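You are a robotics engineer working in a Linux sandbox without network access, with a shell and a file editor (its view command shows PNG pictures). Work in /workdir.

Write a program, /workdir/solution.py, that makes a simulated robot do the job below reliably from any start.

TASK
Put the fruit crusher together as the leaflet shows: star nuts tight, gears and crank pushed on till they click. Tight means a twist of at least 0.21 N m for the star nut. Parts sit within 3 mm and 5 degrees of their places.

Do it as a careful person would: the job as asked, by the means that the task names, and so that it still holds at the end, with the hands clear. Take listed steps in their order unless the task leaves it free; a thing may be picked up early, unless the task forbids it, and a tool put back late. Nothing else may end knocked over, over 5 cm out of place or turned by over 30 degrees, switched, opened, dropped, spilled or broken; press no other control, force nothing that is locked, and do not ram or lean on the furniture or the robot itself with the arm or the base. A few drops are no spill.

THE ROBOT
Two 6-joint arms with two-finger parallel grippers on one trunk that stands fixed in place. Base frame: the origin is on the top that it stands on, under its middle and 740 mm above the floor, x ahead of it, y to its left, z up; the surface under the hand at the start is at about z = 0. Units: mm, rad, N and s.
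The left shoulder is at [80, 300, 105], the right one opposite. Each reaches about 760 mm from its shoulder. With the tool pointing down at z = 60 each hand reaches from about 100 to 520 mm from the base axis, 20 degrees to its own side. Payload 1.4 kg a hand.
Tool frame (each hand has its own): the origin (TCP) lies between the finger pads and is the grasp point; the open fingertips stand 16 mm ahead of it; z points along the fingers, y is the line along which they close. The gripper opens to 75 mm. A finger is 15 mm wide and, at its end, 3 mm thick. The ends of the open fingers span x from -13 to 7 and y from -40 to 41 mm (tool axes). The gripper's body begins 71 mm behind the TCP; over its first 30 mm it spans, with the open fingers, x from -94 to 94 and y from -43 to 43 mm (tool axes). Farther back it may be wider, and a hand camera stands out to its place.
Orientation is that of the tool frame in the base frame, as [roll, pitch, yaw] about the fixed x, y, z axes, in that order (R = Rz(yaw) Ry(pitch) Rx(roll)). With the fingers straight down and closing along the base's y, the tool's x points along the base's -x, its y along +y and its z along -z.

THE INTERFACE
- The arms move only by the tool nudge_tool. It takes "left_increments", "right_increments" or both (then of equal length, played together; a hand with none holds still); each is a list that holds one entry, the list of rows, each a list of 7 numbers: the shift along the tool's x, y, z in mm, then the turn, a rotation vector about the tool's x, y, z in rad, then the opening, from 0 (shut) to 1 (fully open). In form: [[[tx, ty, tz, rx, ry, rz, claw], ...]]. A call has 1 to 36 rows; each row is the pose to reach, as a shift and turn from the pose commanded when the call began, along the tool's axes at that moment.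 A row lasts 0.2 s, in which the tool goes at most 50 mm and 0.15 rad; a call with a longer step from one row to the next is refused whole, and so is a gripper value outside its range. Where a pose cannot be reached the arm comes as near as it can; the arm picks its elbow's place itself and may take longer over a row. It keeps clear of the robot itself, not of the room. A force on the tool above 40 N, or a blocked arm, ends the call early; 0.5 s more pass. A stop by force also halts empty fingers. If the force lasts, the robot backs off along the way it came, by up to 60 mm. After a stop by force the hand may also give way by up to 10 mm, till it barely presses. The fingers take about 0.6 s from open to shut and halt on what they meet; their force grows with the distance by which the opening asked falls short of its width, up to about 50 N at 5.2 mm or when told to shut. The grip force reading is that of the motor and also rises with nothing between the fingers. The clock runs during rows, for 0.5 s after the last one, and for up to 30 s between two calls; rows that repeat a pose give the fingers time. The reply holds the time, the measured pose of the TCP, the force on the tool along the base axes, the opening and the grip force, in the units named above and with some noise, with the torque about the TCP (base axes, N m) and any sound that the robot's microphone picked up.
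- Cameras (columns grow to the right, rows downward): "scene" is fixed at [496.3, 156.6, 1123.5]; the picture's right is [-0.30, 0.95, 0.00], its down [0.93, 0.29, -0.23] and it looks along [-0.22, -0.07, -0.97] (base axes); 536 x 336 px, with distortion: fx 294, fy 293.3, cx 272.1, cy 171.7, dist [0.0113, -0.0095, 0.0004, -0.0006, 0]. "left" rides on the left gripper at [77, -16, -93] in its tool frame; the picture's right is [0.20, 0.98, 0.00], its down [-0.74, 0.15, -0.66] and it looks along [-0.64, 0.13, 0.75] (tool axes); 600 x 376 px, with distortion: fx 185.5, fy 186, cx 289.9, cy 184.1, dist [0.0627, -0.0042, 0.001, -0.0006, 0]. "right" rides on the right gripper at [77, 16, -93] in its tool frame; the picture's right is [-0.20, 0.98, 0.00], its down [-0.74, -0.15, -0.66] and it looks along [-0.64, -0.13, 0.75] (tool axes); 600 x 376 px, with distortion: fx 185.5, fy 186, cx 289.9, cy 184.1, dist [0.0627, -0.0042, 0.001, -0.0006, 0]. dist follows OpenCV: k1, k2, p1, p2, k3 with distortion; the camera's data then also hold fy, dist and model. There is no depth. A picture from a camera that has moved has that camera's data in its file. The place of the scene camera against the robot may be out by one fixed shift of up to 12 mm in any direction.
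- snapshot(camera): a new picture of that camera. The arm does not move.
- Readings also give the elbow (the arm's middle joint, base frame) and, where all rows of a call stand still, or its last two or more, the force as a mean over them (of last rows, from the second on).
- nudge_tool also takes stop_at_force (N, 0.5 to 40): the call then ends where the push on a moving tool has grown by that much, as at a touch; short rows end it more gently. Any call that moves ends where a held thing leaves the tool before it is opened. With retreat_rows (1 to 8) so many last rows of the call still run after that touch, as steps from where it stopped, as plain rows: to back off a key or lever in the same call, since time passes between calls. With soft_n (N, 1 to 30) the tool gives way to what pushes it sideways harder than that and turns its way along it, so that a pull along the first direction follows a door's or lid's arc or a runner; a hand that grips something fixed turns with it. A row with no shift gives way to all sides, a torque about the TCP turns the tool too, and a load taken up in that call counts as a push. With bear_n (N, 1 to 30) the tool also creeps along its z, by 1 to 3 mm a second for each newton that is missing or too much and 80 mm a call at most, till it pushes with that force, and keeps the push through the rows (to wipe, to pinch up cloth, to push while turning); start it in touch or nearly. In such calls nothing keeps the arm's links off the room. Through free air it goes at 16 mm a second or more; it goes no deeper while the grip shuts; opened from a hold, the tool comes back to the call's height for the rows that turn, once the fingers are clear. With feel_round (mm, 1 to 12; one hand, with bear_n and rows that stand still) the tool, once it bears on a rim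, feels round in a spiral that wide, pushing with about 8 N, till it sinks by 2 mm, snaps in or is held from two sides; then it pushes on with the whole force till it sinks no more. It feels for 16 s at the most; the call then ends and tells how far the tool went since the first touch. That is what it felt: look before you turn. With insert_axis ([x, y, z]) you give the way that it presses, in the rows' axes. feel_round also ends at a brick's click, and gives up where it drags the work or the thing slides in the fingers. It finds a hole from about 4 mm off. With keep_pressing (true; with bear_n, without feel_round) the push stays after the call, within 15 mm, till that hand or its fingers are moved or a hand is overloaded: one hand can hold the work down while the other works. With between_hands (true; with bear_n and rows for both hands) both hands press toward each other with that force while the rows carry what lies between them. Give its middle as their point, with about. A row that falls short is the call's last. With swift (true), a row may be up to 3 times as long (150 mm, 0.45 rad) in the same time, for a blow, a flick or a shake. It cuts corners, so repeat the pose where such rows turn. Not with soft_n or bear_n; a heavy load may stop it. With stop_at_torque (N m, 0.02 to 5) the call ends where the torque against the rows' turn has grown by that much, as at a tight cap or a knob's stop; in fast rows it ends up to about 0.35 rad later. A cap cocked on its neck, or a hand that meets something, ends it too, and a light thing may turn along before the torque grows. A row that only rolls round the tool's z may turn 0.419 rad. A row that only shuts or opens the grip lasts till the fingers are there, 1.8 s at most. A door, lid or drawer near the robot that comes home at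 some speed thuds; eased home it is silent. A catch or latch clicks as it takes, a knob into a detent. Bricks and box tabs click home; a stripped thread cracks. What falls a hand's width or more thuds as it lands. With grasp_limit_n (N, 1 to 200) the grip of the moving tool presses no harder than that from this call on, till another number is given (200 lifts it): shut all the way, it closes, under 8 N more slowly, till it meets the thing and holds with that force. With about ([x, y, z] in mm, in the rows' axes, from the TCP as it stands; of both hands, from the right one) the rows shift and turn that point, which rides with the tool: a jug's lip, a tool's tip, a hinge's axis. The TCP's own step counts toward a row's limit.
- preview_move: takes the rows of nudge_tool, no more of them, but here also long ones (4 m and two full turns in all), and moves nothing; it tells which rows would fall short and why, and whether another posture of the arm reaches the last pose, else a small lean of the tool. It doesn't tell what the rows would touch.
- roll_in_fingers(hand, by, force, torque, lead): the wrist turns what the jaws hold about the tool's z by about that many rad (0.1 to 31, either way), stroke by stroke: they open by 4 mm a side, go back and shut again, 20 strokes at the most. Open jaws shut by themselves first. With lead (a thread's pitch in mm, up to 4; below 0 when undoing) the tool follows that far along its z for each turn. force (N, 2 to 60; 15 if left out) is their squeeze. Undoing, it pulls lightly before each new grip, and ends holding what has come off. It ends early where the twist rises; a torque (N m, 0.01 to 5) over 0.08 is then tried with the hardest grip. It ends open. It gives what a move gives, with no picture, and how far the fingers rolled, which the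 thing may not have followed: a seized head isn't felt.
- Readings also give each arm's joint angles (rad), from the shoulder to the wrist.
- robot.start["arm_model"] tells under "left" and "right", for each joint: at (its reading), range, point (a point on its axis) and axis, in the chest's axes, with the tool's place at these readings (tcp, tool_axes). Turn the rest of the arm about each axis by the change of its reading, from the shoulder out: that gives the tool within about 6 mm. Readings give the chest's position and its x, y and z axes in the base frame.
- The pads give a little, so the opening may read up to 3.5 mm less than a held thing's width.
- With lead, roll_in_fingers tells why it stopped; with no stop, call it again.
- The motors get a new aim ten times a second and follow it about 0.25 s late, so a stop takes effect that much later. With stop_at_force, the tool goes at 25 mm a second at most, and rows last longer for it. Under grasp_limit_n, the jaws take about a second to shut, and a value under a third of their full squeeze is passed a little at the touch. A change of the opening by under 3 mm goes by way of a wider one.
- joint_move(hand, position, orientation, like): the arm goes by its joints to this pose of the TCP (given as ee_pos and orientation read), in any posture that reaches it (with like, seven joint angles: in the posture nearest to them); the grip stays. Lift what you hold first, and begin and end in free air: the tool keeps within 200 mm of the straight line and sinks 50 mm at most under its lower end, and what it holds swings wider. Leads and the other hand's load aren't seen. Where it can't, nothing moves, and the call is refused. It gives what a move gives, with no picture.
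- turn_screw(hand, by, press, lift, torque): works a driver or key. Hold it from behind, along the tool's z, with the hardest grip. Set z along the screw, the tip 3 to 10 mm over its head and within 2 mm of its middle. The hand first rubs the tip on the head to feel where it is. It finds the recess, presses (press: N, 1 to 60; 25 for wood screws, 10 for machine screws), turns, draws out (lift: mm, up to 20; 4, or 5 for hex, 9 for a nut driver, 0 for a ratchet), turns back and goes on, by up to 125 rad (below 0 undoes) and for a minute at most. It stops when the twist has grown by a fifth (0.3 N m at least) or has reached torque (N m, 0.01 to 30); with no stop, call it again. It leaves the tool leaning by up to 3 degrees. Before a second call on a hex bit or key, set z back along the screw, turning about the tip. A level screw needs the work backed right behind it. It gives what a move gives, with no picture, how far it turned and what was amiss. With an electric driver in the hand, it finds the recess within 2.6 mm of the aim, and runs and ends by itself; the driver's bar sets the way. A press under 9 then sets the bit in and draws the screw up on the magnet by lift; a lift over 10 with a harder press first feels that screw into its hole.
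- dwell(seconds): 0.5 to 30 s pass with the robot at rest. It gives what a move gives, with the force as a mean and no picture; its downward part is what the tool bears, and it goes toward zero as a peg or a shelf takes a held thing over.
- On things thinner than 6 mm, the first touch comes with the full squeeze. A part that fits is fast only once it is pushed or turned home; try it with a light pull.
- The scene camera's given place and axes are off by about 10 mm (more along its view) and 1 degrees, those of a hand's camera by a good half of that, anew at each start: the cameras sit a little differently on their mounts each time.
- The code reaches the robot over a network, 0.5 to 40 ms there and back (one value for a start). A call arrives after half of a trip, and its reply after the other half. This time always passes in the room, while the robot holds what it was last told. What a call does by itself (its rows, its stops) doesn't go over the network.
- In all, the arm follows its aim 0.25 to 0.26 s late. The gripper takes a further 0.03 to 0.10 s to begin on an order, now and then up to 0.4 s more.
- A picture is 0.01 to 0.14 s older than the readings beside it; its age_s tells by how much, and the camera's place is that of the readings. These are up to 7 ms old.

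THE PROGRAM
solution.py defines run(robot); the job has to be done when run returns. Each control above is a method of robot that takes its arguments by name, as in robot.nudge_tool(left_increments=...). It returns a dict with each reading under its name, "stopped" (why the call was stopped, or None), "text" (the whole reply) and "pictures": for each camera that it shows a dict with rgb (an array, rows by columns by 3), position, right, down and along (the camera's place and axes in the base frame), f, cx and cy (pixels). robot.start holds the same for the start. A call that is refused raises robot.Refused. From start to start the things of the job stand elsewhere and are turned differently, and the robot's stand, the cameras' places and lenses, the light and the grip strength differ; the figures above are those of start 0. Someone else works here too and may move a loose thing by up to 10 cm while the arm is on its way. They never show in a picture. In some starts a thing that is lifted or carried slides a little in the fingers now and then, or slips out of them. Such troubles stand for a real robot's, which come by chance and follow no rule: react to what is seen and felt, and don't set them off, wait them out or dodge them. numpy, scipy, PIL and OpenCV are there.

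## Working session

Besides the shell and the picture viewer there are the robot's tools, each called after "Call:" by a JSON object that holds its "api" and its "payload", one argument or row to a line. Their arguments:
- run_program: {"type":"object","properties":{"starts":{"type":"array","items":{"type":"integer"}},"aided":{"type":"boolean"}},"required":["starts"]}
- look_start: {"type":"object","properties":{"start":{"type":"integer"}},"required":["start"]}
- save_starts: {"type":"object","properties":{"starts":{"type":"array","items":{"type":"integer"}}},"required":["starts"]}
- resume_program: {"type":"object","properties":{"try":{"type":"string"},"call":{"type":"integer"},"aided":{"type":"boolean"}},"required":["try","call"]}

Start 0 reads:
clock: 0.0
left_ee_pos: [396.2, 295.8, 113.0]
left_orientation: [-3.135, -0.019, -3.136]
left_wrist_force: [0.7, -0.5, -0.3]
left_ft_torque: [-0.01, -0.03, -0.01]
left_finger_gap: 75.0
left_grip_force: 0.1
left_joint angles: [0.009, 0.44, 0.0, 1.337, 1.384, 1.564, 0.012]
left_elbow: [192.8, 298.9, 344.0]
right_ee_pos: [397.0, -294.9, 119.2]
right_orientation: [3.133, -0.031, -3.141]
right_wrist_force: [-0.2, -0.3, -0.2]
right_ft_torque: [0.03, 0.02, 0.0]
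right_finger_gap: 75.0
right_grip_force: 0.1
right_joint angles: [0.009, 0.459, 0.0, 1.288, 1.428, 1.562, 0.009]
right_elbow: [197.1, -299.0, 341.9]
chest position: [-0.0, -0.2, 105.0]
chest axes: [[1.0, 0.0, 0.0], [0.0, 1.0, 0.0], [0.0, 0.0, 1.0]]
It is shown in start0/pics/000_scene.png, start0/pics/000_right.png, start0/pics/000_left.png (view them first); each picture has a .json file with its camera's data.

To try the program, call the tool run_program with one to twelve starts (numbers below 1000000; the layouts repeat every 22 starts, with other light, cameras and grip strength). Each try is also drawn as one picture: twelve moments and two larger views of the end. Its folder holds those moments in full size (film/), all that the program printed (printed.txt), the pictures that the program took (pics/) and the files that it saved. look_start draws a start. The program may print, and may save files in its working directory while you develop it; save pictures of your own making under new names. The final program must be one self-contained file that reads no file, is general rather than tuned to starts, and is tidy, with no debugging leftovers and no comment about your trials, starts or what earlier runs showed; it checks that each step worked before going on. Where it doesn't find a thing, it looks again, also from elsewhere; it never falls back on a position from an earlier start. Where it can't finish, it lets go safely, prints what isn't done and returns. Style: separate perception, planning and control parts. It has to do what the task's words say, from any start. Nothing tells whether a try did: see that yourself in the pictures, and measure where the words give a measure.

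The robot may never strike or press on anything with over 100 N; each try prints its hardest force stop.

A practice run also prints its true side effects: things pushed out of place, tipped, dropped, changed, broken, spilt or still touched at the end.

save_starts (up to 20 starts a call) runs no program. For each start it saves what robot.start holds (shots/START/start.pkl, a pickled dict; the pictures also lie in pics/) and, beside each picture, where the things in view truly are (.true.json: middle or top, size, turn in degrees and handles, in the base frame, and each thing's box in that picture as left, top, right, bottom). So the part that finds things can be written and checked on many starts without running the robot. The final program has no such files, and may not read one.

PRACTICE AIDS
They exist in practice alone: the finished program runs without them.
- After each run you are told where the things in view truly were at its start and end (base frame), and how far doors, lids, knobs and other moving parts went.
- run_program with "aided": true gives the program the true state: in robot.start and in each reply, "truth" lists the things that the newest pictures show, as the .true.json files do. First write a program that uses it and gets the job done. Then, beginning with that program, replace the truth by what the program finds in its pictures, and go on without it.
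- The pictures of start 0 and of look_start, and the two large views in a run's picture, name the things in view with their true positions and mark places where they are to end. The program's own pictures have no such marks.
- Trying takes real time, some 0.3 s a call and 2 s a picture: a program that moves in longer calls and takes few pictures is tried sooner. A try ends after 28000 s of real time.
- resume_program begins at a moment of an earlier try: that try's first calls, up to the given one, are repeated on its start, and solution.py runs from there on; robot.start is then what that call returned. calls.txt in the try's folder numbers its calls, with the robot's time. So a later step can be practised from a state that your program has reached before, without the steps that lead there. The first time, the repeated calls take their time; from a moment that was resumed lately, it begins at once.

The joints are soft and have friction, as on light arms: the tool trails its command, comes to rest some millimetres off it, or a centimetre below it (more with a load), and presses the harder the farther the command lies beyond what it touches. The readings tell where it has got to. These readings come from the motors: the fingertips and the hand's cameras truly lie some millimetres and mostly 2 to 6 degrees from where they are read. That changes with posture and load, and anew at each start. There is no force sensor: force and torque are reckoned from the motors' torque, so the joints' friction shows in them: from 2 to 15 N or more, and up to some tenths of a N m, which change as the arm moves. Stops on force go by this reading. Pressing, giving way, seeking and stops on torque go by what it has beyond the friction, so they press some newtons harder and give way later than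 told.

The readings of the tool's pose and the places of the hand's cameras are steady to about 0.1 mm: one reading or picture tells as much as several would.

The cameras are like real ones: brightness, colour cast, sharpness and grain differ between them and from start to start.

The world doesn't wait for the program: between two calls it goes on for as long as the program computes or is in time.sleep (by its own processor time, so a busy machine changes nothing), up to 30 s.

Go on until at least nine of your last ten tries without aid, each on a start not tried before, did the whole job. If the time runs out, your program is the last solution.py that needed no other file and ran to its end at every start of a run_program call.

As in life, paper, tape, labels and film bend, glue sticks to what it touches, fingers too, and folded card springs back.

```bash
cd /workdir; ls -laR . | head -50; cat start0/pics/*.json; nproc; free -g; python3 -V; pip list 2>/dev/null
```

```text
.:
total 16
drwxr-xr-x  4 agent agent 4096 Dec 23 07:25 .
drwxr-xr-x 22 root  root  4096 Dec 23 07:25 ..
drwxr-xr-x  2 agent agent 4096 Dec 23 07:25 pics
drwxr-xr-x  3 agent agent 4096 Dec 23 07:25 start0

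./pics:
total 8
drwxr-xr-x 2 agent agent 4096 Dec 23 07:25 .
drwxr-xr-x 4 agent agent 4096 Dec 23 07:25 ..

./start0:
total 12
drwxr-xr-x 3 agent agent 4096 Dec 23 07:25 .
drwxr-xr-x 4 agent agent 4096 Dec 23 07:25 ..
drwxr-xr-x 2 agent agent 4096 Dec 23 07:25 pics

./start0/pics:
total 872
drwxr-xr-x 2 agent agent   4096 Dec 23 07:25 .
drwxr-xr-x 3 agent agent   4096 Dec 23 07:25 ..
-rw-r--r-- 1 agent agent    273 Jan  1  1970 000_left.json
-rw-r--r-- 1 agent agent 331060 Jan  1  1970 000_left.png
-rw-r--r-- 1 agent agent    273 Jan  1  1970 000_right.json
-rw-r--r-- 1 agent agent 247965 Jan  1  1970 000_right.png
-rw-r--r-- 1 agent agent    274 Jan  1  1970 000_scene.json
-rw-r--r-- 1 agent agent 290514 Jan  1  1970 000_scene.png
{"position": [321.6, 280.6, 209.3], "right": [-0.2079, 0.9782, -0.0038], "down": [0.7508, 0.1621, 0.6403], "along": [0.627, 0.1302, -0.7681], "f": 185.5, "cx": 289.9, "cy": 184.1, "fy": 186.0, "dist": [0.0627, -0.0042, 0.001, -0.0006, 0], "model": "radial", "age_s": 0.051}{"position": [323.3, -280.0, 215.3], "right": [0.2026, 0.9792, 0.0004], "down": [0.76, -0.1575, 0.6305], "along": [0.6175, -0.1274, -0.7762], "f": 185.5, "cx": 289.9, "cy": 184.1, "fy": 186.0, "dist": [0.0627, -0.0042, 0.001, -0.0006, 0], "model": "radial", "age_s": 0.043}{"position": [496.3, 156.6, 1123.5], "right": [-0.2976, 0.9547, 0.0], "down": [0.929, 0.2896, -0.2305], "along": [-0.2201, -0.0686, -0.9731], "f": 294.0, "cx": 272.1, "cy": 171.7, "fy": 293.3, "dist": [0.0113, -0.0095, 0.0004, -0.0006, 0], "model": "radial", "age_s": 0.089}2
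               total        used        free      shared  buff/cache   available
Mem:               3           0           3           0           0           3
Swap:              0           0           0
Python 3.13.15
```

View /workdir/start0/pics/000_scene.png

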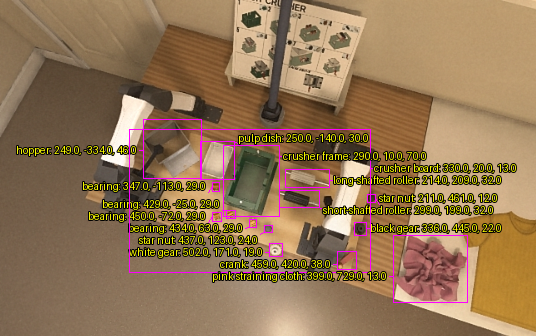

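View /workdir/start0/pics/000_right.png

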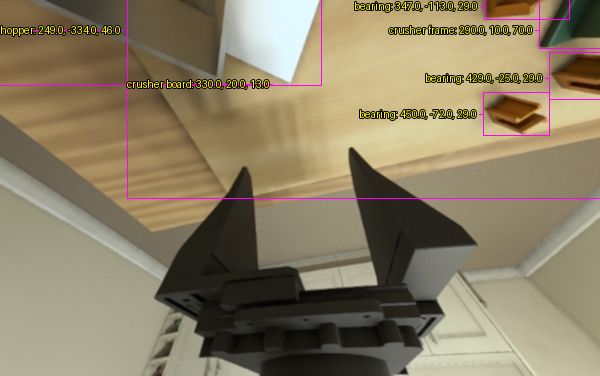

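View /workdir/start0/pics/000_left.png

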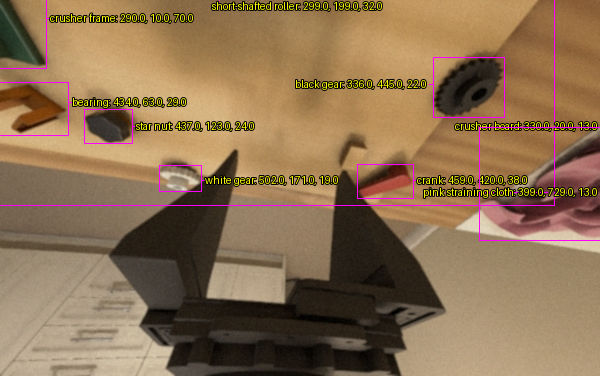

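Call:
{"api": "save_starts", "payload": {
  "starts": [0,1,2,3,4,5,6,7,8,9,10,11,12,13,14,15,16,17,18,19]
}}

```text
shots/0: start.pkl, pics/000_scene.true.json, pics/000_right.true.json, pics/000_left.true.json
shots/1: start.pkl, pics/000_scene.true.json, pics/000_right.true.json, pics/000_left.true.json
shots/2: start.pkl, pics/000_scene.true.json, pics/000_right.true.json, pics/000_left.true.json
shots/3: start.pkl, pics/000_scene.true.json, pics/000_right.true.json, pics/000_left.true.json
shots/4: start.pkl, pics/000_scene.true.json, pics/000_right.true.json, pics/000_left.true.json
shots/5: start.pkl, pics/000_scene.true.json, pics/000_right.true.json, pics/000_left.true.json
shots/6: start.pkl, pics/000_scene.true.json, pics/000_right.true.json, pics/000_left.true.json
shots/7: start.pkl, pics/000_scene.true.json, pics/000_right.true.json, pics/000_left.true.json
shots/8: start.pkl, pics/000_scene.true.json, pics/000_right.true.json, pics/000_left.true.json
shots/9: start.pkl, pics/000_scene.true.json, pics/000_right.true.json, pics/000_left.true.json
shots/10: start.pkl, pics/000_scene.true.json, pics/000_right.true.json, pics/000_left.true.json
shots/11: start.pkl, pics/000_scene.true.json, pics/000_right.true.json, pics/000_left.true.json
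shots/12: start.pkl, pics/000_scene.true.json, pics/000_right.true.json, pics/000_left.true.json
shots/13: start.pkl, pics/000_scene.true.json, pics/000_right.true.json, pics/000_left.true.json
shots/14: start.pkl, pics/000_scene.true.json, pics/000_right.true.json, pics/000_left.true.json
shots/15: start.pkl, pics/000_scene.true.json, pics/000_right.true.json, pics/000_left.true.json
shots/16: start.pkl, pics/000_scene.true.json, pics/000_right.true.json, pics/000_left.true.json
shots/17: start.pkl, pics/000_scene.true.json, pics/000_right.true.json, pics/000_left.true.json
shots/18: start.pkl, pics/000_scene.true.json, pics/000_right.true.json, pics/000_left.true.json
shots/19: start.pkl, pics/000_scene.true.json, pics/000_right.true.json, pics/000_left.true.json
```

```bash
cd /workdir; ls -R . | head -60; python3 -c "import cv2, scipy, numpy, PIL; print(cv2.__version__, scipy.__version__, numpy.__version__, PIL.__version__)"; python3 -c "import matplotlib" ; python3 -c "import numba"; python3 -c "import torch"; which gcc g++ cc
```

```text
.:
pics
shots
start0

./pics:

./shots:
0
1
10
11
12
13
14
15
16
17
18
19
2
3
4
5
6
7
8
9

./shots/0:
pics
start.pkl

./shots/0/pics:
000_left.json
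000_left.png
000_left.true.json
000_right.json
000_right.png
000_right.true.json
000_scene.json
000_scene.png
000_scene.true.json

./shots/1:
pics
start.pkl

./shots/1/pics:
000_left.json
000_left.png
000_left.true.json
000_right.json
000_right.png
000_right.true.json
000_scene.json
000_scene.png
000_scene.true.json

./shots/10:
4.12.0 1.16.1 2.3.5 12.3.0Traceback (most recent call last):
  File "<string>", line 1, in <module>
    import matplotlib
ModuleNotFoundError: No module named 'matplotlib'
Traceback (most recent call last):
  File "<string>", line 1, in <module>
    import numba
ModuleNotFoundError: No module named 'numba'
Traceback (most recent call last):
  File "<string>", line 1, in <module>
    import torch
ModuleNotFoundError: No module named 'torch'
which: no gcc in (/usr/local/sbin:/usr/local/bin:/usr/sbin:/usr/bin:/sbin:/bin)
which: no g++ in (/usr/local/sbin:/usr/local/bin:/usr/sbin:/usr/bin:/sbin:/bin)
which: no cc in (/usr/local/sbin:/usr/local/bin:/usr/sbin:/usr/bin:/sbin:/bin)
```

```bash
cd /workdir; cat shots/0/pics/000_scene.true.json; echo; python3 -c "
import pickle
d=pickle.load(open('shots/0/start.pkl','rb'))
for k,v in d.items():
    if k=='pictures':
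        for c,p in v.items(): print(c,{a:(b if a!='rgb' else b.shape) for a,b in p.items()})
    else: print(k,repr(v))
"
```

```text
{"time_s": 0.0, "things": [{"name": "pulp dish", "centre": [250.0, -140.0, 30.0], "size": [92.0, 130.0, 36.0], "yaw": 90.0, "tilt": 0, "foot_top_z": [12.0, 48.0], "box": [200, 141, 234, 179]}, {"name": "bearing", "centre": [347.0, -113.0, 29.0], "size": [17.0, 26.0, 34.0], "yaw": -69.0, "tilt": 0, "foot_top_z": [12.0, 46.0], "box": [212, 182, 219, 191]}, {"name": "bearing", "centre": [429.0, -25.0, 29.0], "size": [17.0, 26.0, 34.0], "yaw": 135.0, "tilt": 0, "foot_top_z": [12.0, 46.0], "box": [226, 210, 235, 218]}, {"name": "bearing", "centre": [450.0, -72.0, 29.0], "size": [17.0, 26.0, 34.0], "yaw": -53.0, "tilt": 0, "foot_top_z": [12.0, 46.0], "box": [212, 212, 221, 221]}, {"name": "bearing", "centre": [434.0, 63.0, 29.0], "size": [17.0, 26.0, 34.0], "yaw": 134.0, "tilt": 0, "foot_top_z": [12.0, 46.0], "box": [249, 219, 256, 227]}, {"name": "long-shafted roller", "centre": [214.0, 209.0, 32.0], "size": [40.0, 40.0, 174.0], "yaw": 0.0, "tilt": 90, "foot_top_z": [11.0, 53.0], "box": [285, 169, 329, 187]}, {"name": "short-shafted roller", "centre": [299.0, 199.0, 32.0], "size": [40.0, 40.0, 155.0], "yaw": 0.0, "tilt": 90, "foot_top_z": [11.0, 53.0], "box": [279, 190, 319, 207]}, {"name": "hopper", "centre": [249.0, -334.0, 46.0], "size": [138.0, 214.0, 68.0], "yaw": -36.0, "tilt": 0, "foot_top_z": [12.0, 80.0], "box": [143, 119, 201, 178]}, {"name": "white gear", "centre": [502.0, 171.0, 19.0], "size": [42.0, 42.0, 20.0], "yaw": -136.0, "tilt": 31, "foot_top_z": [-5.0, 43.0], "box": [269, 243, 282, 256]}, {"name": "black gear", "centre": [336.0, 445.0, 22.0], "size": [42.0, 42.0, 20.0], "yaw": -80.0, "tilt": 0, "foot_top_z": [12.0, 32.0], "box":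 [354, 222, 366, 235]}, {"name": "crank", "centre": [459.0, 420.0, 38.0], "size": [78.0, 22.0, 62.0], "yaw": -35.0, "tilt": 14, "foot_top_z": [-2.0, 78.0], "box": [337, 251, 356, 269]}, {"name": "star nut", "centre": [211.0, 461.0, 12.0], "size": [30.0, 30.0, 23.0], "yaw": 122.0, "tilt": 3, "foot_top_z": [-1.0, 25.0], "box": [367, 194, 375, 202]}, {"name": "star nut", "centre": [437.0, 123.0, 24.0], "size": [30.0, 30.0, 23.0], "yaw": 35.0, "tilt": 0, "foot_top_z": [12.0, 35.0], "box": [264, 225, 272, 232]}, {"name": "crusher board", "centre": [330.0, 20.0, 13.0], "size": [860.0, 330.0, 26.0], "yaw": 90.0, "tilt": 0, "foot_top_z": [0.0, 26.0], "box": [129, 129, 370, 272]}, {"name": "crusher frame", "centre": [290.0, 10.0, 70.0], "size": [150.0, 216.0, 116.0], "yaw": 90.0, "tilt": 0, "foot_top_z": [12.0, 128.0], "box": [223, 145, 279, 216]}, {"name": "pink straining cloth", "centre": [399.0, 729.0, 13.0], "corners": [[475.0, 837.0, 1.0], [316.0, 848.0, 1.0], [301.0, 629.0, 2.0], [470.0, 603.0, 2.0]], "top_z": 44.0, "own_corners": [[316.0, 848.0, 1.0], [301.0, 629.0, 2.0], [470.0, 603.0, 2.0], [475.0, 837.0, 1.0]], "lies_open": 0.37, "box": [393, 235, 467, 302]}]}
stopped None
text 'clock: 0.0\nleft_ee_pos: [396.2, 295.8, 113.0]\nleft_orientation: [-3.135, -0.019, -3.136]\nleft_wrist_force: [0.7, -0.5, -0.3]\nleft_ft_torque: [-0.01, -0.03, -0.01]\nleft_finger_gap: 75.0\nleft_grip_force: 0.1\nleft_joint angles: [0.009, 0.44, 0.0, 1.337, 1.384, 1.564, 0.012]\nleft_elbow: [192.8, 298.9, 344.0]\nright_ee_pos: [397.0, -294.9, 119.2]\nright_orientation: [3.133, -0.031, -3.141]\nright_wrist_force: [-0.2, -0.3, -0.2]\nright_ft_torque: [0.03, 0.02, 0.0]\nright_finger_gap: 75.0\nright_grip_force: 0.1\nright_joint angles: [0.009, 0.459, 0.0, 1.288, 1.428, 1.562, 0.009]\nright_elbow: [197.1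, -299.0, 341.9]\nchest position: [-0.0, -0.2, 105.0]\nchest axes: [[1.0, 0.0, 0.0], [0.0, 1.0, 0.0], [0.0, 0.0, 1.0]]'
clock 0.0
left_ee_pos [396.2, 295.8, 113.0]
left_orientation [-3.135, -0.019, -3.136]
left_wrist_force [0.7, -0.5, -0.3]
left_ft_torque [-0.01, -0.03, -0.01]
left_finger_gap 75.0
left_grip_force 0.1
left_joint angles [0.009, 0.44, 0.0, 1.337, 1.384, 1.564, 0.012]
left_elbow [192.8, 298.9, 344.0]
right_ee_pos [397.0, -294.9, 119.2]
right_orientation [3.133, -0.031, -3.141]
right_wrist_force [-0.2, -0.3, -0.2]
right_ft_torque [0.03, 0.02, 0.0]
right_finger_gap 75.0
right_grip_force 0.1
right_joint angles [0.009, 0.459, 0.0, 1.288, 1.428, 1.562, 0.009]
right_elbow [197.1, -299.0, 341.9]
chest position [-0.0, -0.2, 105.0]
chest axes [[1.0, 0.0, 0.0], [0.0, 1.0, 0.0], [0.0, 0.0, 1.0]]
scene {'position': array([ 496.3,  156.6, 1123.5]), 'right': array([-0.2976,  0.9547,  0.    ]), 'down': array([ 0.929 ,  0.2896, -0.2305]), 'along': array([-0.2201, -0.0686, -0.9731]), 'f': 294.0, 'cx': 272.1, 'cy': 171.7, 'fy': 293.3, 'dist': array([ 0.0113, -0.0095,  0.0004, -0.0006,  0.    ]), 'model': 'radial', 'age_s': 0.089, 'rgb': (336, 536, 3)}
right {'position': array([ 323.3, -280. ,  215.3]), 'right': array([2.026e-01, 9.792e-01, 4.000e-04]), 'down': array([ 0.76  , -0.1575,  0.6305]), 'along': array([ 0.6175, -0.1274, -0.7762]), 'f': 185.5, 'cx': 289.9, 'cy': 184.1, 'fy': 186.0, 'dist': array([ 0.0627, -0.0042,  0.001 , -0.0006,  0.    ]), 'model': 'radial', 'age_s': 0.043, 'rgb': (376, 600, 3)}
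left {'position': array([321.6, 280.6, 209.3]), 'right': array([-0.2079,  0.9782, -0.0038]), 'down': array([0.7508, 0.1621, 0.6403]), 'along': array([ 0.627 ,  0.1302, -0.7681]), 'f': 185.5, 'cx': 289.9, 'cy': 184.1, 'fy': 186.0, 'dist': array([ 0.0627, -0.0042,  0.001 , -0.0006,  0.    ]), 'model': 'radial', 'age_s': 0.051, 'rgb': (376, 600, 3)}
arm_model {'left': {'at': [0.00803, 0.4407, 0.0, 1.33622, 1.38335, 1.56434, 0.01292], 'range': [[-2.58309, 3.01942], [-1.53589, 2.05949], [0.0, 0.0], [0.03491, 3.05433], [-1.53589, 1.53589], [0.03491, 3.10669], [-2.05949, 2.05949]], 'point': [[60.0, 300.0, -40.9], [80.0, 299.8, 0.0], [80.0, 299.8, 0.0], [192.6, 298.9, 238.8], [444.7, 296.9, 247.4], [482.8, 296.6, 172.7], [442.7, 296.7, 138.1]], 'axis': [[0.0, 0.0, -1.0], [0.008, 1.0, 0.0], [0.0, 0.0, 0.0], [0.008, 1.0, 0.0], [0.008, 1.0, 0.0], [0.9998, -0.008, -0.0187], [0.0187, 0.0063, 0.9998]], 'slides': [False, False, False, False, False, False, False], 'tcp': [396.2, 295.7, 8.0], 'tool_axes': [[-0.9998, -0.0049, 0.0188], [-0.005, 1.0, -0.0062], [-0.0187, -0.0063, -0.9998]]}, 'right': {'at': [0.00942, 0.45902, 0.0, 1.28753, 1.42698, 1.56137, 0.0089], 'range': [[-2.58309, 3.01942], [-1.53589, 2.05949], [0.0, 0.0], [0.03491, 3.05433], [-1.53589, 1.53589], [0.03491, 3.10669], [-2.05949, 2.05949]], 'point': [[60.0, -300.0, -40.9], [80.0, -299.8, 0.0], [80.0, -299.8, 0.0], [197.0, -298.7, 236.7], [448.7, -296.3, 252.9], [485.8, -296.0, 177.7], [445.2, -296.1, 143.7]], 'axis': [[0.0, 0.0, 1.0], [-0.0094, 1.0, 0.0], [0.0, 0.0, 0.0], [-0.0094, 1.0, 0.0], [-0.0094, 1.0, 0.0], [-0.9994, -0.0094, 0.032], [-0.0321, 0.0091, -0.9994]], 'slides': [False, False, False, False, False, False, False], 'tcp': [397.0, -294.9, 14.2], 'tool_axes': [[-0.9995, -0.0004, 0.0321], [-0.0001, 1.0, 0.0091],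 [-0.0321, 0.0091, -0.9994]]}}
```

Call:
{"api": "look_start", "payload": {
  "start": 1
}}

```text
clock: 0.0
left_ee_pos: [396.9, 295.0, 113.0]
left_orientation: [-3.133, -0.017, -3.14]
left_wrist_force: [0.1, -0.2, 0.1]
left_ft_torque: [-0.02, -0.03, 0.01]
left_finger_gap: 75.1
left_grip_force: 0.1
left_joint angles: [0.009, 0.442, 0.0, 1.335, 1.382, 1.562, 0.012]
left_elbow: [192.9, 299.0, 344.1]
right_ee_pos: [397.3, -294.7, 118.7]
right_orientation: [3.133, -0.031, 3.14]
right_wrist_force: [0.0, -0.2, 0.4]
right_ft_torque: [-0.01, 0.03, -0.02]
right_finger_gap: 75.1
right_grip_force: 0.0
right_joint angles: [0.009, 0.459, 0.0, 1.29, 1.424, 1.562, 0.01]
right_elbow: [197.2, -299.2, 341.9]
chest position: [0.1, 0.1, 104.9]
chest axes: [[1.0, 0.0, 0.0], [0.0, 1.0, 0.0], [0.0, 0.0, 1.0]]
pictures: runs/002_start1/pics/000_scene.png, runs/002_start1/pics/000_right.png, runs/002_start1/pics/000_left.png
```

View /workdir/runs/002_start1/pics/000_scene.png

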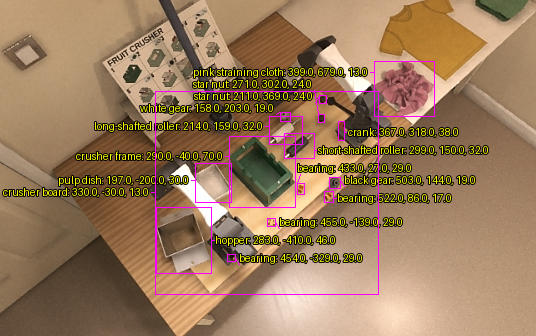

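```bash
cd /workdir; python3 -c "
import json
for s in range(20):
    d=json.load(open(f'shots/{s}/pics/000_scene.true.json'))
    print('---',s)
    for t in d['things']:
        if 'size' in t: print('  ',t['name'],t['centre'],t['size'],t['yaw'],t['tilt'],t['foot_top_z'], {k:v for k,v in t.items() if k not in ('name','centre','size','yaw','tilt','foot_top_z','box')} or '')
        else: print('  ',t['name'],t['centre'])
" | head -150
```

```text
--- 0
   pulp dish [250.0, -140.0, 30.0] [92.0, 130.0, 36.0] 90.0 0 [12.0, 48.0] 
   bearing [347.0, -113.0, 29.0] [17.0, 26.0, 34.0] -69.0 0 [12.0, 46.0] 
   bearing [429.0, -25.0, 29.0] [17.0, 26.0, 34.0] 135.0 0 [12.0, 46.0] 
   bearing [450.0, -72.0, 29.0] [17.0, 26.0, 34.0] -53.0 0 [12.0, 46.0] 
   bearing [434.0, 63.0, 29.0] [17.0, 26.0, 34.0] 134.0 0 [12.0, 46.0] 
   long-shafted roller [214.0, 209.0, 32.0] [40.0, 40.0, 174.0] 0.0 90 [11.0, 53.0] 
   short-shafted roller [299.0, 199.0, 32.0] [40.0, 40.0, 155.0] 0.0 90 [11.0, 53.0] 
   hopper [249.0, -334.0, 46.0] [138.0, 214.0, 68.0] -36.0 0 [12.0, 80.0] 
   white gear [502.0, 171.0, 19.0] [42.0, 42.0, 20.0] -136.0 31 [-5.0, 43.0] 
   black gear [336.0, 445.0, 22.0] [42.0, 42.0, 20.0] -80.0 0 [12.0, 32.0] 
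   crank [459.0, 420.0, 38.0] [78.0, 22.0, 62.0] -35.0 14 [-2.0, 78.0] 
   star nut [211.0, 461.0, 12.0] [30.0, 30.0, 23.0] 122.0 3 [-1.0, 25.0] 
   star nut [437.0, 123.0, 24.0] [30.0, 30.0, 23.0] 35.0 0 [12.0, 35.0] 
   crusher board [330.0, 20.0, 13.0] [860.0, 330.0, 26.0] 90.0 0 [0.0, 26.0] 
   crusher frame [290.0, 10.0, 70.0] [150.0, 216.0, 116.0] 90.0 0 [12.0, 128.0] 
   pink straining cloth [399.0, 729.0, 13.0]
--- 1
   pulp dish [197.0, -200.0, 30.0] [92.0, 130.0, 36.0] -99.0 0 [12.0, 48.0] 
   bearing [455.0, -139.0, 29.0] [17.0, 26.0, 34.0] 126.0 0 [12.0, 46.0] 
   bearing [433.0, 27.0, 29.0] [17.0, 26.0, 34.0] 26.0 0 [12.0, 46.0] 
   bearing [454.0, -329.0, 29.0] [17.0, 26.0, 34.0] -45.0 0 [12.0, 46.0] 
   bearing [522.0, 86.0, 17.0] [17.0, 26.0, 34.0] -1.0 0 [0.0, 34.0] 
   long-shafted roller [214.0, 159.0, 32.0] [40.0, 40.0, 174.0] 0.0 90 [11.0, 53.0] 
   short-shafted roller [299.0, 150.0, 32.0] [40.0, 40.0, 155.0] 0.0 90 [11.0, 53.0] 
   hopper [283.0, -410.0, 46.0] [138.0, 214.0, 68.0] -110.0 0 [12.0, 80.0] 
   white gear [158.0, 203.0, 19.0] [42.0, 42.0, 20.0] 96.0 30 [-1.0, 40.0] 
   black gear [503.0, 144.0, 19.0] [42.0, 42.0, 20.0] -157.0 30 [-3.0, 41.0] 
   crank [367.0, 318.0, 38.0] [78.0, 22.0, 62.0] -56.0 14 [-2.0, 78.0] 
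   star nut [211.0, 369.0, 24.0] [30.0, 30.0, 23.0] 5.0 0 [12.0, 35.0] 
   star nut [271.0, 302.0, 24.0] [30.0, 30.0, 23.0] -122.0 0 [12.0, 35.0] 
   crusher frame [290.0, -40.0, 70.0] [150.0, 216.0, 116.0] 90.0 0 [12.0, 128.0] 
   crusher board [330.0, -30.0, 13.0] [860.0, 330.0, 26.0] 90.0 0 [0.0, 26.0] 
   pink straining cloth [399.0, 679.0, 13.0]
--- 2
   pulp dish [250.0, -40.0, 30.0] [92.0, 130.0, 36.0] 90.0 0 [12.0, 48.0] 
   bearing [525.0, 55.0, 9.0] [17.0, 26.0, 34.0] -83.0 90 [0.0, 17.0] 
   bearing [468.0, -293.0, 29.0] [17.0, 26.0, 34.0] 92.0 0 [12.0, 46.0] 
   bearing [469.0, -133.0, 29.0] [17.0, 26.0, 34.0] 162.0 0 [12.0, 46.0] 
   bearing [149.0, 2.0, 17.0] [17.0, 26.0, 34.0] 162.0 0 [0.0, 34.0] 
   long-shafted roller [214.0, 309.0, 32.0] [40.0, 40.0, 174.0] 0.0 90 [11.0, 53.0] 
   short-shafted roller [299.0, 300.0, 32.0] [40.0, 40.0, 155.0] 0.0 90 [11.0, 53.0] 
   hopper [264.0, -275.0, 46.0] [138.0, 214.0, 68.0] -121.0 0 [12.0, 80.0] 
   white gear [375.0, -48.0, 22.0] [42.0, 42.0, 20.0] 53.0 0 [12.0, 32.0] 
   black gear [501.0, 210.0, 20.0] [42.0, 42.0, 20.0] -117.0 34 [-4.0, 45.0] 
   crank [467.0, 448.0, 43.0] [78.0, 22.0, 62.0] 152.0 0 [12.0, 74.0] 
   star nut [357.0, 468.0, 24.0] [30.0, 30.0, 23.0] 48.0 0 [12.0, 35.0] 
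   star nut [132.0, 511.0, 12.0] [30.0, 30.0, 23.0] 166.0 0 [0.0, 23.0] 
   crusher board [330.0, 120.0, 13.0] [860.0, 330.0, 26.0] 90.0 0 [0.0, 26.0] 
   crusher frame [290.0, 110.0, 70.0] [150.0, 216.0, 116.0] 90.0 0 [12.0, 128.0] 
--- 3
   pulp dish [250.0, -90.0, 30.0] [92.0, 130.0, 36.0] 90.0 0 [12.0, 48.0] 
   bearing [478.0, -103.0, 29.0] [17.0, 26.0, 34.0] -9.0 0 [12.0, 46.0] 
   bearing [481.0, -314.0, 29.0] [17.0, 26.0, 34.0] -135.0 0 [12.0, 46.0] 
   bearing [147.0, -28.0, 9.0] [17.0, 26.0, 34.0] -105.0 90 [0.0, 17.0] 
   bearing [471.0, 183.0, 29.0] [17.0, 26.0, 34.0] 90.0 0 [12.0, 46.0] 
   long-shafted roller [214.0, 259.0, 32.0] [40.0, 40.0, 174.0] 0.0 90 [11.0, 53.0] 
   short-shafted roller [299.0, 250.0, 32.0] [40.0, 40.0, 155.0] 0.0 90 [11.0, 53.0] 
   hopper [304.0, -298.0, 46.0] [138.0, 214.0, 68.0] 174.0 0 [12.0, 80.0] 
   white gear [460.0, 84.0, 22.0] [42.0, 42.0, 20.0] -61.0 0 [12.0, 32.0] 
   black gear [399.0, 320.0, 22.0] [42.0, 42.0, 20.0] 33.0 0 [12.0, 32.0] 
   crank [407.0, 172.0, 38.0] [78.0, 22.0, 62.0] -18.0 14 [-2.0, 78.0] 
   star nut [371.0, 451.0, 24.0] [30.0, 30.0, 23.0] -32.0 0 [12.0, 35.0] 
   star nut [216.0, 576.0, 12.0] [30.0, 30.0, 23.0] 108.0 180 [0.0, 23.0] 
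   crusher board [330.0, 70.0, 13.0] [860.0, 330.0, 26.0] 90.0 0 [0.0, 26.0] 
   crusher frame [290.0, 60.0, 70.0] [150.0, 216.0, 116.0] 90.0 0 [12.0, 128.0] 
--- 4
   pulp dish [250.0, -190.0, 30.0] [92.0, 130.0, 36.0] 90.0 0 [12.0, 48.0] 
   bearing [375.0, -239.0, 29.0] [17.0, 26.0, 34.0] -13.0 0 [12.0, 46.0] 
   bearing [513.0, -183.0, 17.0] [17.0, 26.0, 34.0] 0.0 0 [0.0, 34.0] 
   bearing [454.0, -82.0, 29.0] [17.0, 26.0, 34.0] 179.0 0 [12.0, 46.0] 
   bearing [136.0, -13.0, 17.0] [17.0, 26.0, 34.0] 113.0 0 [0.0, 34.0] 
   long-shafted roller [214.0, 159.0, 32.0] [40.0, 40.0, 174.0] 0.0 90 [11.0, 53.0] 
   short-shafted roller [299.0, 150.0, 32.0] [40.0, 40.0, 155.0] 0.0 90 [11.0, 53.0] 
   hopper [347.0, -436.0, 46.0] [138.0, 214.0, 68.0] -154.0 0 [12.0, 80.0] 
   white gear [502.0, 95.0, 19.0] [42.0, 42.0, 20.0] -42.0 31 [-4.0, 43.0] 
   black gear [356.0, 350.0, 22.0] [42.0, 42.0, 20.0] -59.0 0 [12.0, 32.0] 
   crank [473.0, 310.0, 38.0] [78.0, 22.0, 62.0] 140.0 14 [-2.0, 78.0] 
   star nut [379.0, 121.0, 24.0] [30.0, 30.0, 23.0] 69.0 0 [12.0, 35.0] 
   star nut [363.0, 279.0, 24.0] [30.0, 30.0, 23.0] 49.0 0 [12.0, 35.0] 
   crusher frame [290.0, -40.0, 70.0] [150.0, 216.0, 116.0] 90.0 0 [12.0, 128.0] 
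   crusher board [330.0, -30.0, 13.0] [860.0, 330.0, 26.0] 90.0 0 [0.0, 26.0] 
   pink straining cloth [399.0, 679.0, 13.0]
--- 5
   pulp dish [250.0, -140.0, 30.0] [92.0, 130.0, 36.0] 90.0 0 [12.0, 48.0] 
   bearing [458.0, -20.0, 29.0] [17.0, 26.0, 34.0] -25.0 0 [12.0, 46.0] 
   bearing [491.0, -373.0, 29.0] [17.0, 26.0, 34.0] -24.0 0 [12.0, 46.0] 
   bearing [483.0, -163.0, 29.0] [17.0, 26.0, 34.0] -105.0 0 [12.0, 46.0] 
   bearing [410.0, -163.0, 29.0] [17.0, 26.0, 34.0] -175.0 0 [12.0, 46.0] 
   long-shafted roller [214.0, 209.0, 32.0] [40.0, 40.0, 174.0] 0.0 90 [11.0, 53.0] 
   short-shafted roller [299.0, 199.0, 32.0] [40.0, 40.0, 155.0] 0.0 90 [11.0, 53.0] 
   hopper [301.0, -384.0, 46.0] [138.0, 214.0, 68.0] -11.0 0 [12.0, 80.0] 
   white gear [502.0, 149.0, 20.0] [42.0, 42.0, 20.0] -66.0 32 [-4.0, 43.0] 
   black gear [515.0, 317.0, 16.0] [42.0, 42.0, 20.0] 102.0 18 [-1.0, 33.0] 
   crank [364.0, 204.0, 38.0] [78.0, 22.0, 62.0] 73.0 14 [-2.0, 78.0] 
   star nut [474.0, 259.0, 24.0] [30.0, 30.0, 23.0] 80.0 0 [12.0, 35.0] 
   star nut [228.0, 422.0, 24.0] [30.0, 30.0, 23.0] 73.0 0 [12.0, 35.0] 
   crusher board [330.0, 20.0, 13.0] [860.0, 330.0, 26.0] 90.0 0 [0.0, 26.0] 
   crusher frame [290.0, 10.0, 70.0] [150.0, 216.0, 116.0] 90.0 0 [12.0, 128.0] 
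   pink straining cloth [399.0, 729.0, 13.0]
--- 6
   pulp dish [250.0, -40.0, 30.0] [92.0, 130.0, 36.0] 90.0 0 [12.0, 48.0] 
   bearing [460.0, -165.0, 29.0] [17.0, 26.0, 34.0] -142.0 0 [12.0, 46.0] 
   bearing [349.0, 4.0, 29.0] [17.0, 26.0, 34.0] 62.0 0 [12.0, 46.0] 
   bearing [524.0, -46.0, 9.0] [17.0, 26.0, 34.0] 134.0 90 [0.0, 17.0] 
   bearing [468.0, -243.0, 29.0] [17.0, 26.0, 34.0] 32.0 0 [12.0, 46.0] 
   long-shafted roller [214.0, 309.0, 32.0] [40.0, 40.0, 174.0] 0.0 90 [11.0, 53.0] 
   short-shafted roller [299.0, 300.0, 32.0] [40.0, 40.0, 155.0] 0.0 90 [11.0, 53.0] 
   hopper [309.0, -216.0, 46.0] [138.0, 214.0, 68.0] 2.0 0 [12.0, 80.0] 
   white gear [376.0, 310.0, 22.0] [42.0, 42.0, 20.0] 115.0 0 [12.0, 32.0] 
   crank [446.0, 304.0, 38.0] [78.0, 22.0, 62.0] -83.0 14 [-2.0, 78.0] 
   star nut [466.0, 522.0, 24.0] [30.0, 30.0, 23.0] -78.0 0 [12.0, 35.0] 
   star nut [353.0, 572.0, 15.0] [30.0, 30.0, 23.0] 21.0 94 [-3.0, 33.0] 
   crusher board [330.0, 120.0, 13.0] [860.0, 330.0, 26.0] 90.0 0 [0.0, 26.0] 
   crusher frame [290.0, 110.0, 70.0] [150.0, 216.0, 116.0] 90.0 0 [12.0, 128.0] 
--- 7
   pulp dish [190.0, -192.0, 30.0] [92.0, 130.0, 36.0] 90.0 0 [12.0, 48.0] 
   bearing [353.0, -217.0, 29.0] [17.0, 26.0, 34.0] -41.0 0 [12.0, 46.0] 
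   bearing [481.0, -344.0, 29.0] [17.0, 26.0, 34.0] -15.0 0 [12.0, 46.0] 
   bearing [472.0, -2.0, 29.0] [17.0, 26.0, 34.0] 101.0 0 [12.0, 46.0] 
   bearing [518.0, 203.0, 17.0] [17.0, 26.0, 34.0] -118.0 0 [0.0, 34.0] 
   long-shafted roller [214.0, 209.0, 32.0] [40.0, 40.0, 174.0] 0.0 90 [11.0, 53.0] 
   short-shafted roller [299.0, 200.0, 32.0] [40.0, 40.0, 155.0] 0.0 90 [11.0, 53.0] 
   hopper [292.0, -383.0, 46.0] [138.0, 214.0, 68.0] -155.0 0 [12.0, 80.0] 
   white gear [138.0, 217.0, 10.0] [42.0, 42.0, 20.0] -132.0 0 [0.0, 20.0] 
   black gear [493.0, -67.0, 22.0] [42.0, 42.0, 20.0] 129.0 0 [12.0, 32.0] 
   crank [434.0, 294.0, 38.0] [78.0, 22.0, 62.0] 103.0 14 [-2.0, 78.0] 
   star nut [432.0, 436.0, 24.0] [30.0, 30.0, 23.0] 98.0 0 [12.0, 35.0] 
   star nut [373.0, 275.0, 24.0] [30.0, 30.0, 23.0] -62.0 0 [12.0, 35.0] 
   crusher board [330.0, 20.0, 13.0] [860.0, 330.0, 26.0] 90.0 0 [0.0, 26.0] 
   crusher frame [290.0, 10.0, 70.0] [150.0, 216.0, 116.0] 90.0 0 [12.0, 128.0] 
   pink straining cloth [399.0, 729.0, 13.0]
--- 8
   pulp dish [250.0, -140.0, 30.0] [92.0, 130.0, 36.0] 90.0 0 [12.0, 48.0] 
   bearing [511.0, -234.0, 17.0] [17.0, 26.0, 34.0] -153.0 0 [0.0, 34.0] 
   bearing [432.0, 34.0, 29.0] [17.0, 26.0, 34.0] -42.0 0 [12.0, 46.0] 
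   bearing [525.0, -306.0, 17.0] [17.0, 26.0, 34.0] -5.0 0 [0.0, 34.0] 
   bearing [473.0, -315.0, 29.0] [17.0, 26.0, 34.0] 145.0 0 [12.0, 46.0] 
   long-shafted roller [214.0, 209.0, 32.0] [40.0, 40.0, 174.0] 0.0 90 [11.0, 53.0] 
   short-shafted roller [299.0, 200.0, 32.0] [40.0, 40.0, 155.0] 0.0 90 [11.0, 53.0] 
   hopper [265.0, -321.0, 46.0] [138.0, 214.0, 68.0] 76.0 0 [12.0, 80.0] 
   white gear [420.0, 245.0, 22.0] [42.0, 42.0, 20.0] -125.0 0 [12.0, 32.0] 
   black gear [492.0, 275.0, 22.0] [42.0, 42.0, 20.0] -64.0 0 [12.0, 32.0] 
   crank [405.0, 322.0, 38.0] [78.0, 22.0, 62.0] -9.0 14 [-2.0, 78.0] 
   star nut [295.0, 401.0, 24.0] [30.0, 30.0, 23.0] -44.0 0 [12.0, 35.0] 
   star nut [205.0, 430.0, 24.0] [30.0, 30.0, 23.0] -154.0 0 [12.0, 35.0] 
   crusher board [330.0, 20.0, 13.0] [860.0, 330.0, 26.0] 90.0 0 [0.0, 26.0] 
   crusher frame [290.0, 10.0, 70.0] [150.0, 216.0, 116.0] 90.0 0 [12.0, 128.0] 
   pink straining cloth [399.0, 729.0, 13.0]
--- 9Exception ignored on flushing sys.stdout:
BrokenPipeError: [Errno 32] Broken pipe
```

```bash
cd /workdir; mkdir -p dev out; cat > dev/sheet.py <<'E'
import pickle, cv2, numpy as np
ims=[]
for s in range(20):
    d=pickle.load(open(f'shots/{s}/start.pkl','rb'))
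    p=d['pictures']['scene']
    im=p['rgb'][:,:,::-1].copy()
    print(s,im.shape,p['position'],p['along'],p['f'], d['left_ee_pos'], d['right_ee_pos'], d['chest position'])
    im=cv2.resize(im,(536,336))
    cv2.putText(im,str(s),(5,20),0,0.7,(0,255,255),2)
    ims.append(im)
for k in range(2):
    a=ims[k*9:k*9+9]
    cv2.imwrite(f'out/sheet{k}.png',np.vstack([np.hstack(a[i*3:i*3+3]) for i in range(3)]))
E
python3 dev/sheet.py
```

```text
0 (336, 536, 3) [ 496.3  156.6 1123.5] [-0.2201 -0.0686 -0.9731] 294.0 [396.2, 295.8, 113.0] [397.0, -294.9, 119.2] [-0.0, -0.2, 105.0]
1 (336, 536, 3) [ 738.4 -366.9 1374.6] [-0.2822  0.2522 -0.9256] 379.9 [396.9, 295.0, 113.0] [397.3, -294.7, 118.7] [0.1, 0.1, 104.9]
2 (336, 536, 3) [ 802.6   72.3 1426.4] [-0.3624  0.0146 -0.9319] 413.4 [397.6, 295.9, 123.5] [396.7, -295.6, 116.4] [-0.0, 0.1, 105.1]
3 (336, 536, 3) [ 586.9  193.2 1480.2] [-0.2294 -0.0629 -0.9713] 414.4 [395.8, 295.6, 125.8] [396.9, -295.4, 119.4] [0.0, -0.0, 105.0]
4 (336, 536, 3) [ 647.2 -233.1 1093.7] [-0.276   0.2178 -0.9362] 288.7 [393.3, 295.2, 119.4] [393.8, -295.0, 123.7] [0.1, 0.2, 105.0]
5 (336, 536, 3) [ 365.  -219.7 1164. ] [-0.0523  0.135  -0.9895] 312.7 [395.9, 295.3, 124.3] [398.1, -295.1, 126.7] [0.1, -0.0, 105.0]
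6 (336, 536, 3) [ 316.1   18.2 1108.7] [-0.0081  0.0797 -0.9968] 317.5 [397.3, 295.2, 124.4] [398.7, -295.1, 112.0] [0.2, 0.0, 105.0]
7 (336, 536, 3) [ 617.3 -249.6 1073.3] [-0.3328  0.247  -0.9101] 317.5 [397.8, 295.1, 106.2] [398.1, -295.6, 122.6] [0.1, 0.1, 105.2]
8 (336, 536, 3) [927.1 961.7 914.4] [-0.4042 -0.7092 -0.5776] 456.8 [397.1, 294.5, 107.7] [398.2, -295.6, 126.0] [0.1, -0.0, 104.9]
9 (336, 536, 3) [ 587.2  286.2 1454.6] [-0.1871 -0.1696 -0.9676] 403.4 [398.2, 295.5, 119.6] [397.0, -295.7, 119.3] [0.2, 0.1, 105.1]
10 (336, 536, 3) [ 514.3 -443.3 1438.7] [-0.1394  0.2447 -0.9595] 388.9 [398.1, 294.9, 114.6] [394.8, -294.9, 120.7] [-0.0, 0.1, 105.0]
11 (336, 536, 3) [ 351.4  233.4 1116.1] [-0.1152 -0.1212 -0.9859] 333.2 [396.6, 295.0, 129.0] [397.8, -295.3, 124.1] [0.2, 0.1, 105.0]
12 (336, 536, 3) [ 708.6  140.9 1435.3] [-0.2544 -0.1249 -0.959 ] 370.5 [395.0, 295.4, 113.7] [397.7, -295.5, 119.7] [-0.1, 0.1, 105.0]
13 (336, 536, 3) [ 491.3 -130.  1027. ] [-0.2197  0.2749 -0.936 ] 316.3 [396.5, 295.1, 128.2] [396.4, -294.9, 121.7] [-0.1, 0.2, 105.0]
14 (336, 536, 3) [ 614.9  168.6 1127.7] [-0.2968 -0.0635 -0.9528] 293.9 [397.0, 295.3, 122.6] [398.1, -295.7, 107.7] [0.0, -0.1, 105.0]
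15 (336, 536, 3) [ 730.   323.9 1440.8] [-0.2787 -0.2281 -0.9329] 416.8 [397.3, 295.4, 104.8] [396.2, -295.1, 121.5] [-0.1, -0.1, 105.1]
16 (336, 536, 3) [ 589.8 -291.8 1089.5] [-0.2132  0.2864 -0.9341] 277.9 [397.3, 295.0, 111.2] [399.0, -295.7, 119.2] [0.0, -0.0, 104.9]
17 (336, 536, 3) [ 333.5  143.1 1114.8] [-0.0413 -0.1417 -0.9891] 395.1 [397.5, 295.9, 112.1] [397.3, -295.5, 118.7] [0.0, 0.0, 105.0]
18 (336, 536, 3) [ 643.8  263.  1442.2] [-0.2413 -0.1526 -0.9584] 415.1 [397.6, 295.0, 127.5] [396.7, -295.2, 127.7] [0.1, -0.0, 105.1]
19 (336, 536, 3) [ 861.5 -101.5 1471.4] [-0.4082  0.1223 -0.9047] 456.8 [396.9, 295.3, 112.7] [397.4, -295.6, 119.0] [-0.0, -0.0, 105.3]
```

View /workdir/out/sheet0.png

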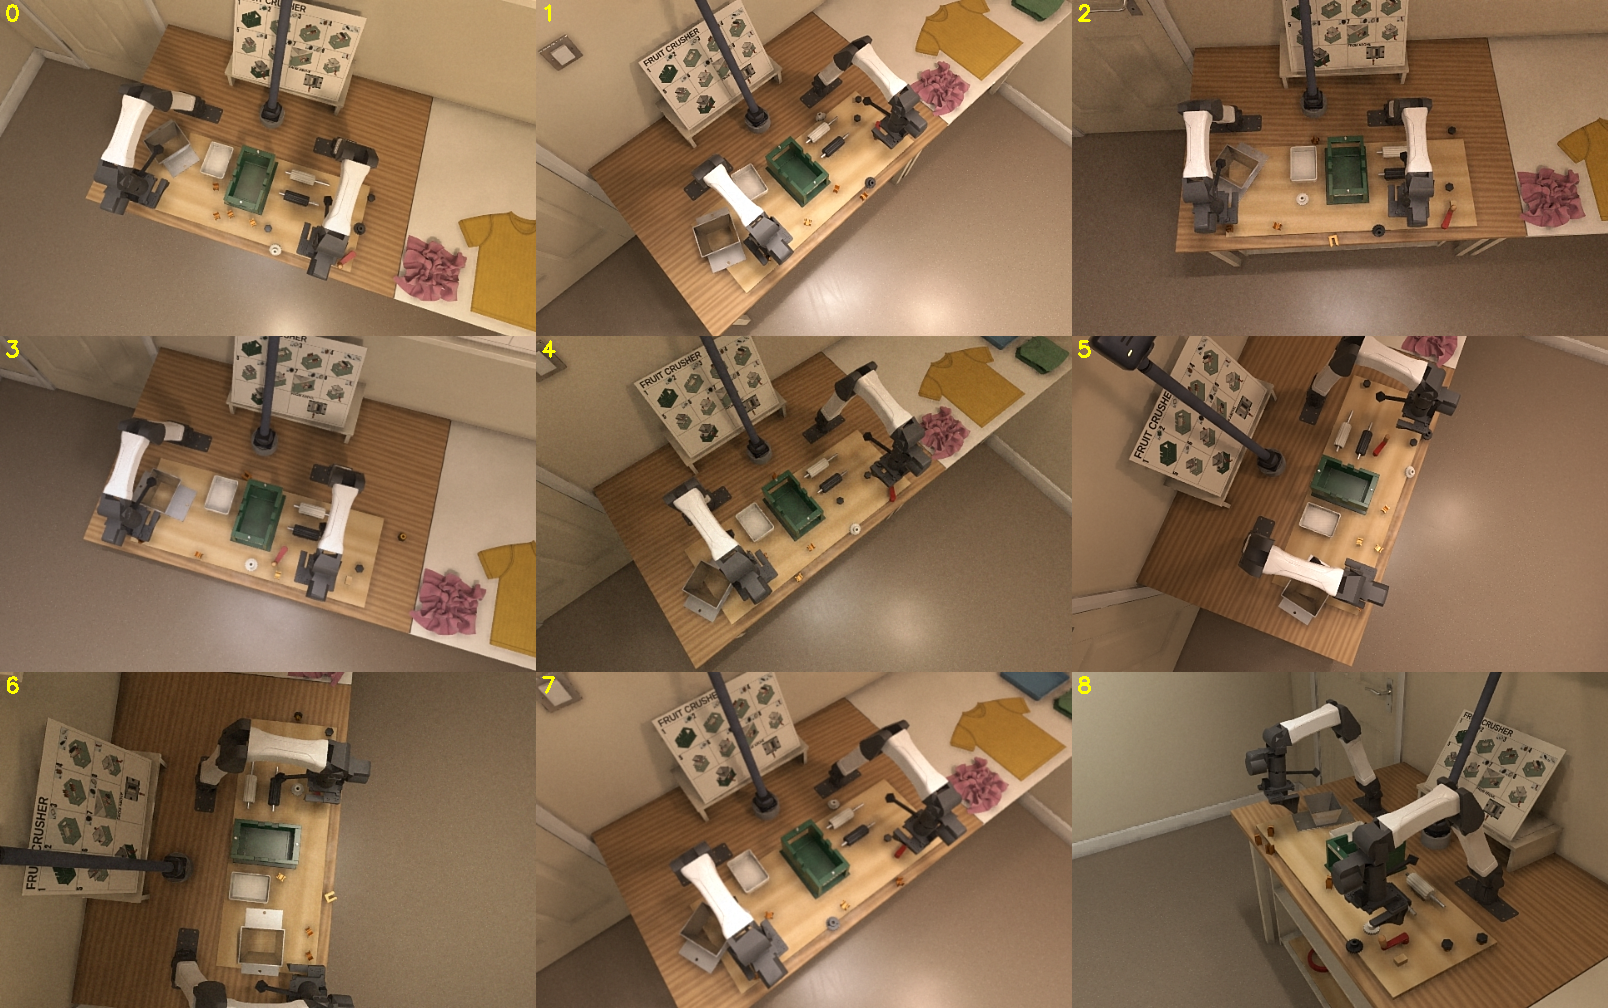

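```bash
cd /workdir; cat > dev/z.py <<'E'
import pickle, cv2, numpy as np
out=[]
for s,(x0,y0,x1,y1) in {1:(90,0,270,150),6:(10,30,190,240),4:(80,0,260,150),5:(40,0,220,180)}.items():
    d=pickle.load(open(f'shots/{s}/start.pkl','rb'))
    im=d['pictures']['scene']['rgb'][:,:,::-1]
    c=cv2.resize(im[y0:y1,x0:x1],None,fx=4,fy=4,interpolation=cv2.INTER_CUBIC)
    o=np.zeros((840,720,3),np.uint8); o[:c.shape[0],:c.shape[1]]=c; out.append(o)
cv2.imwrite('out/a.png',np.vstack([np.hstack(out[:2]),np.hstack(out[2:])]))
E
python3 dev/z.py
```

```text
(no output)
```

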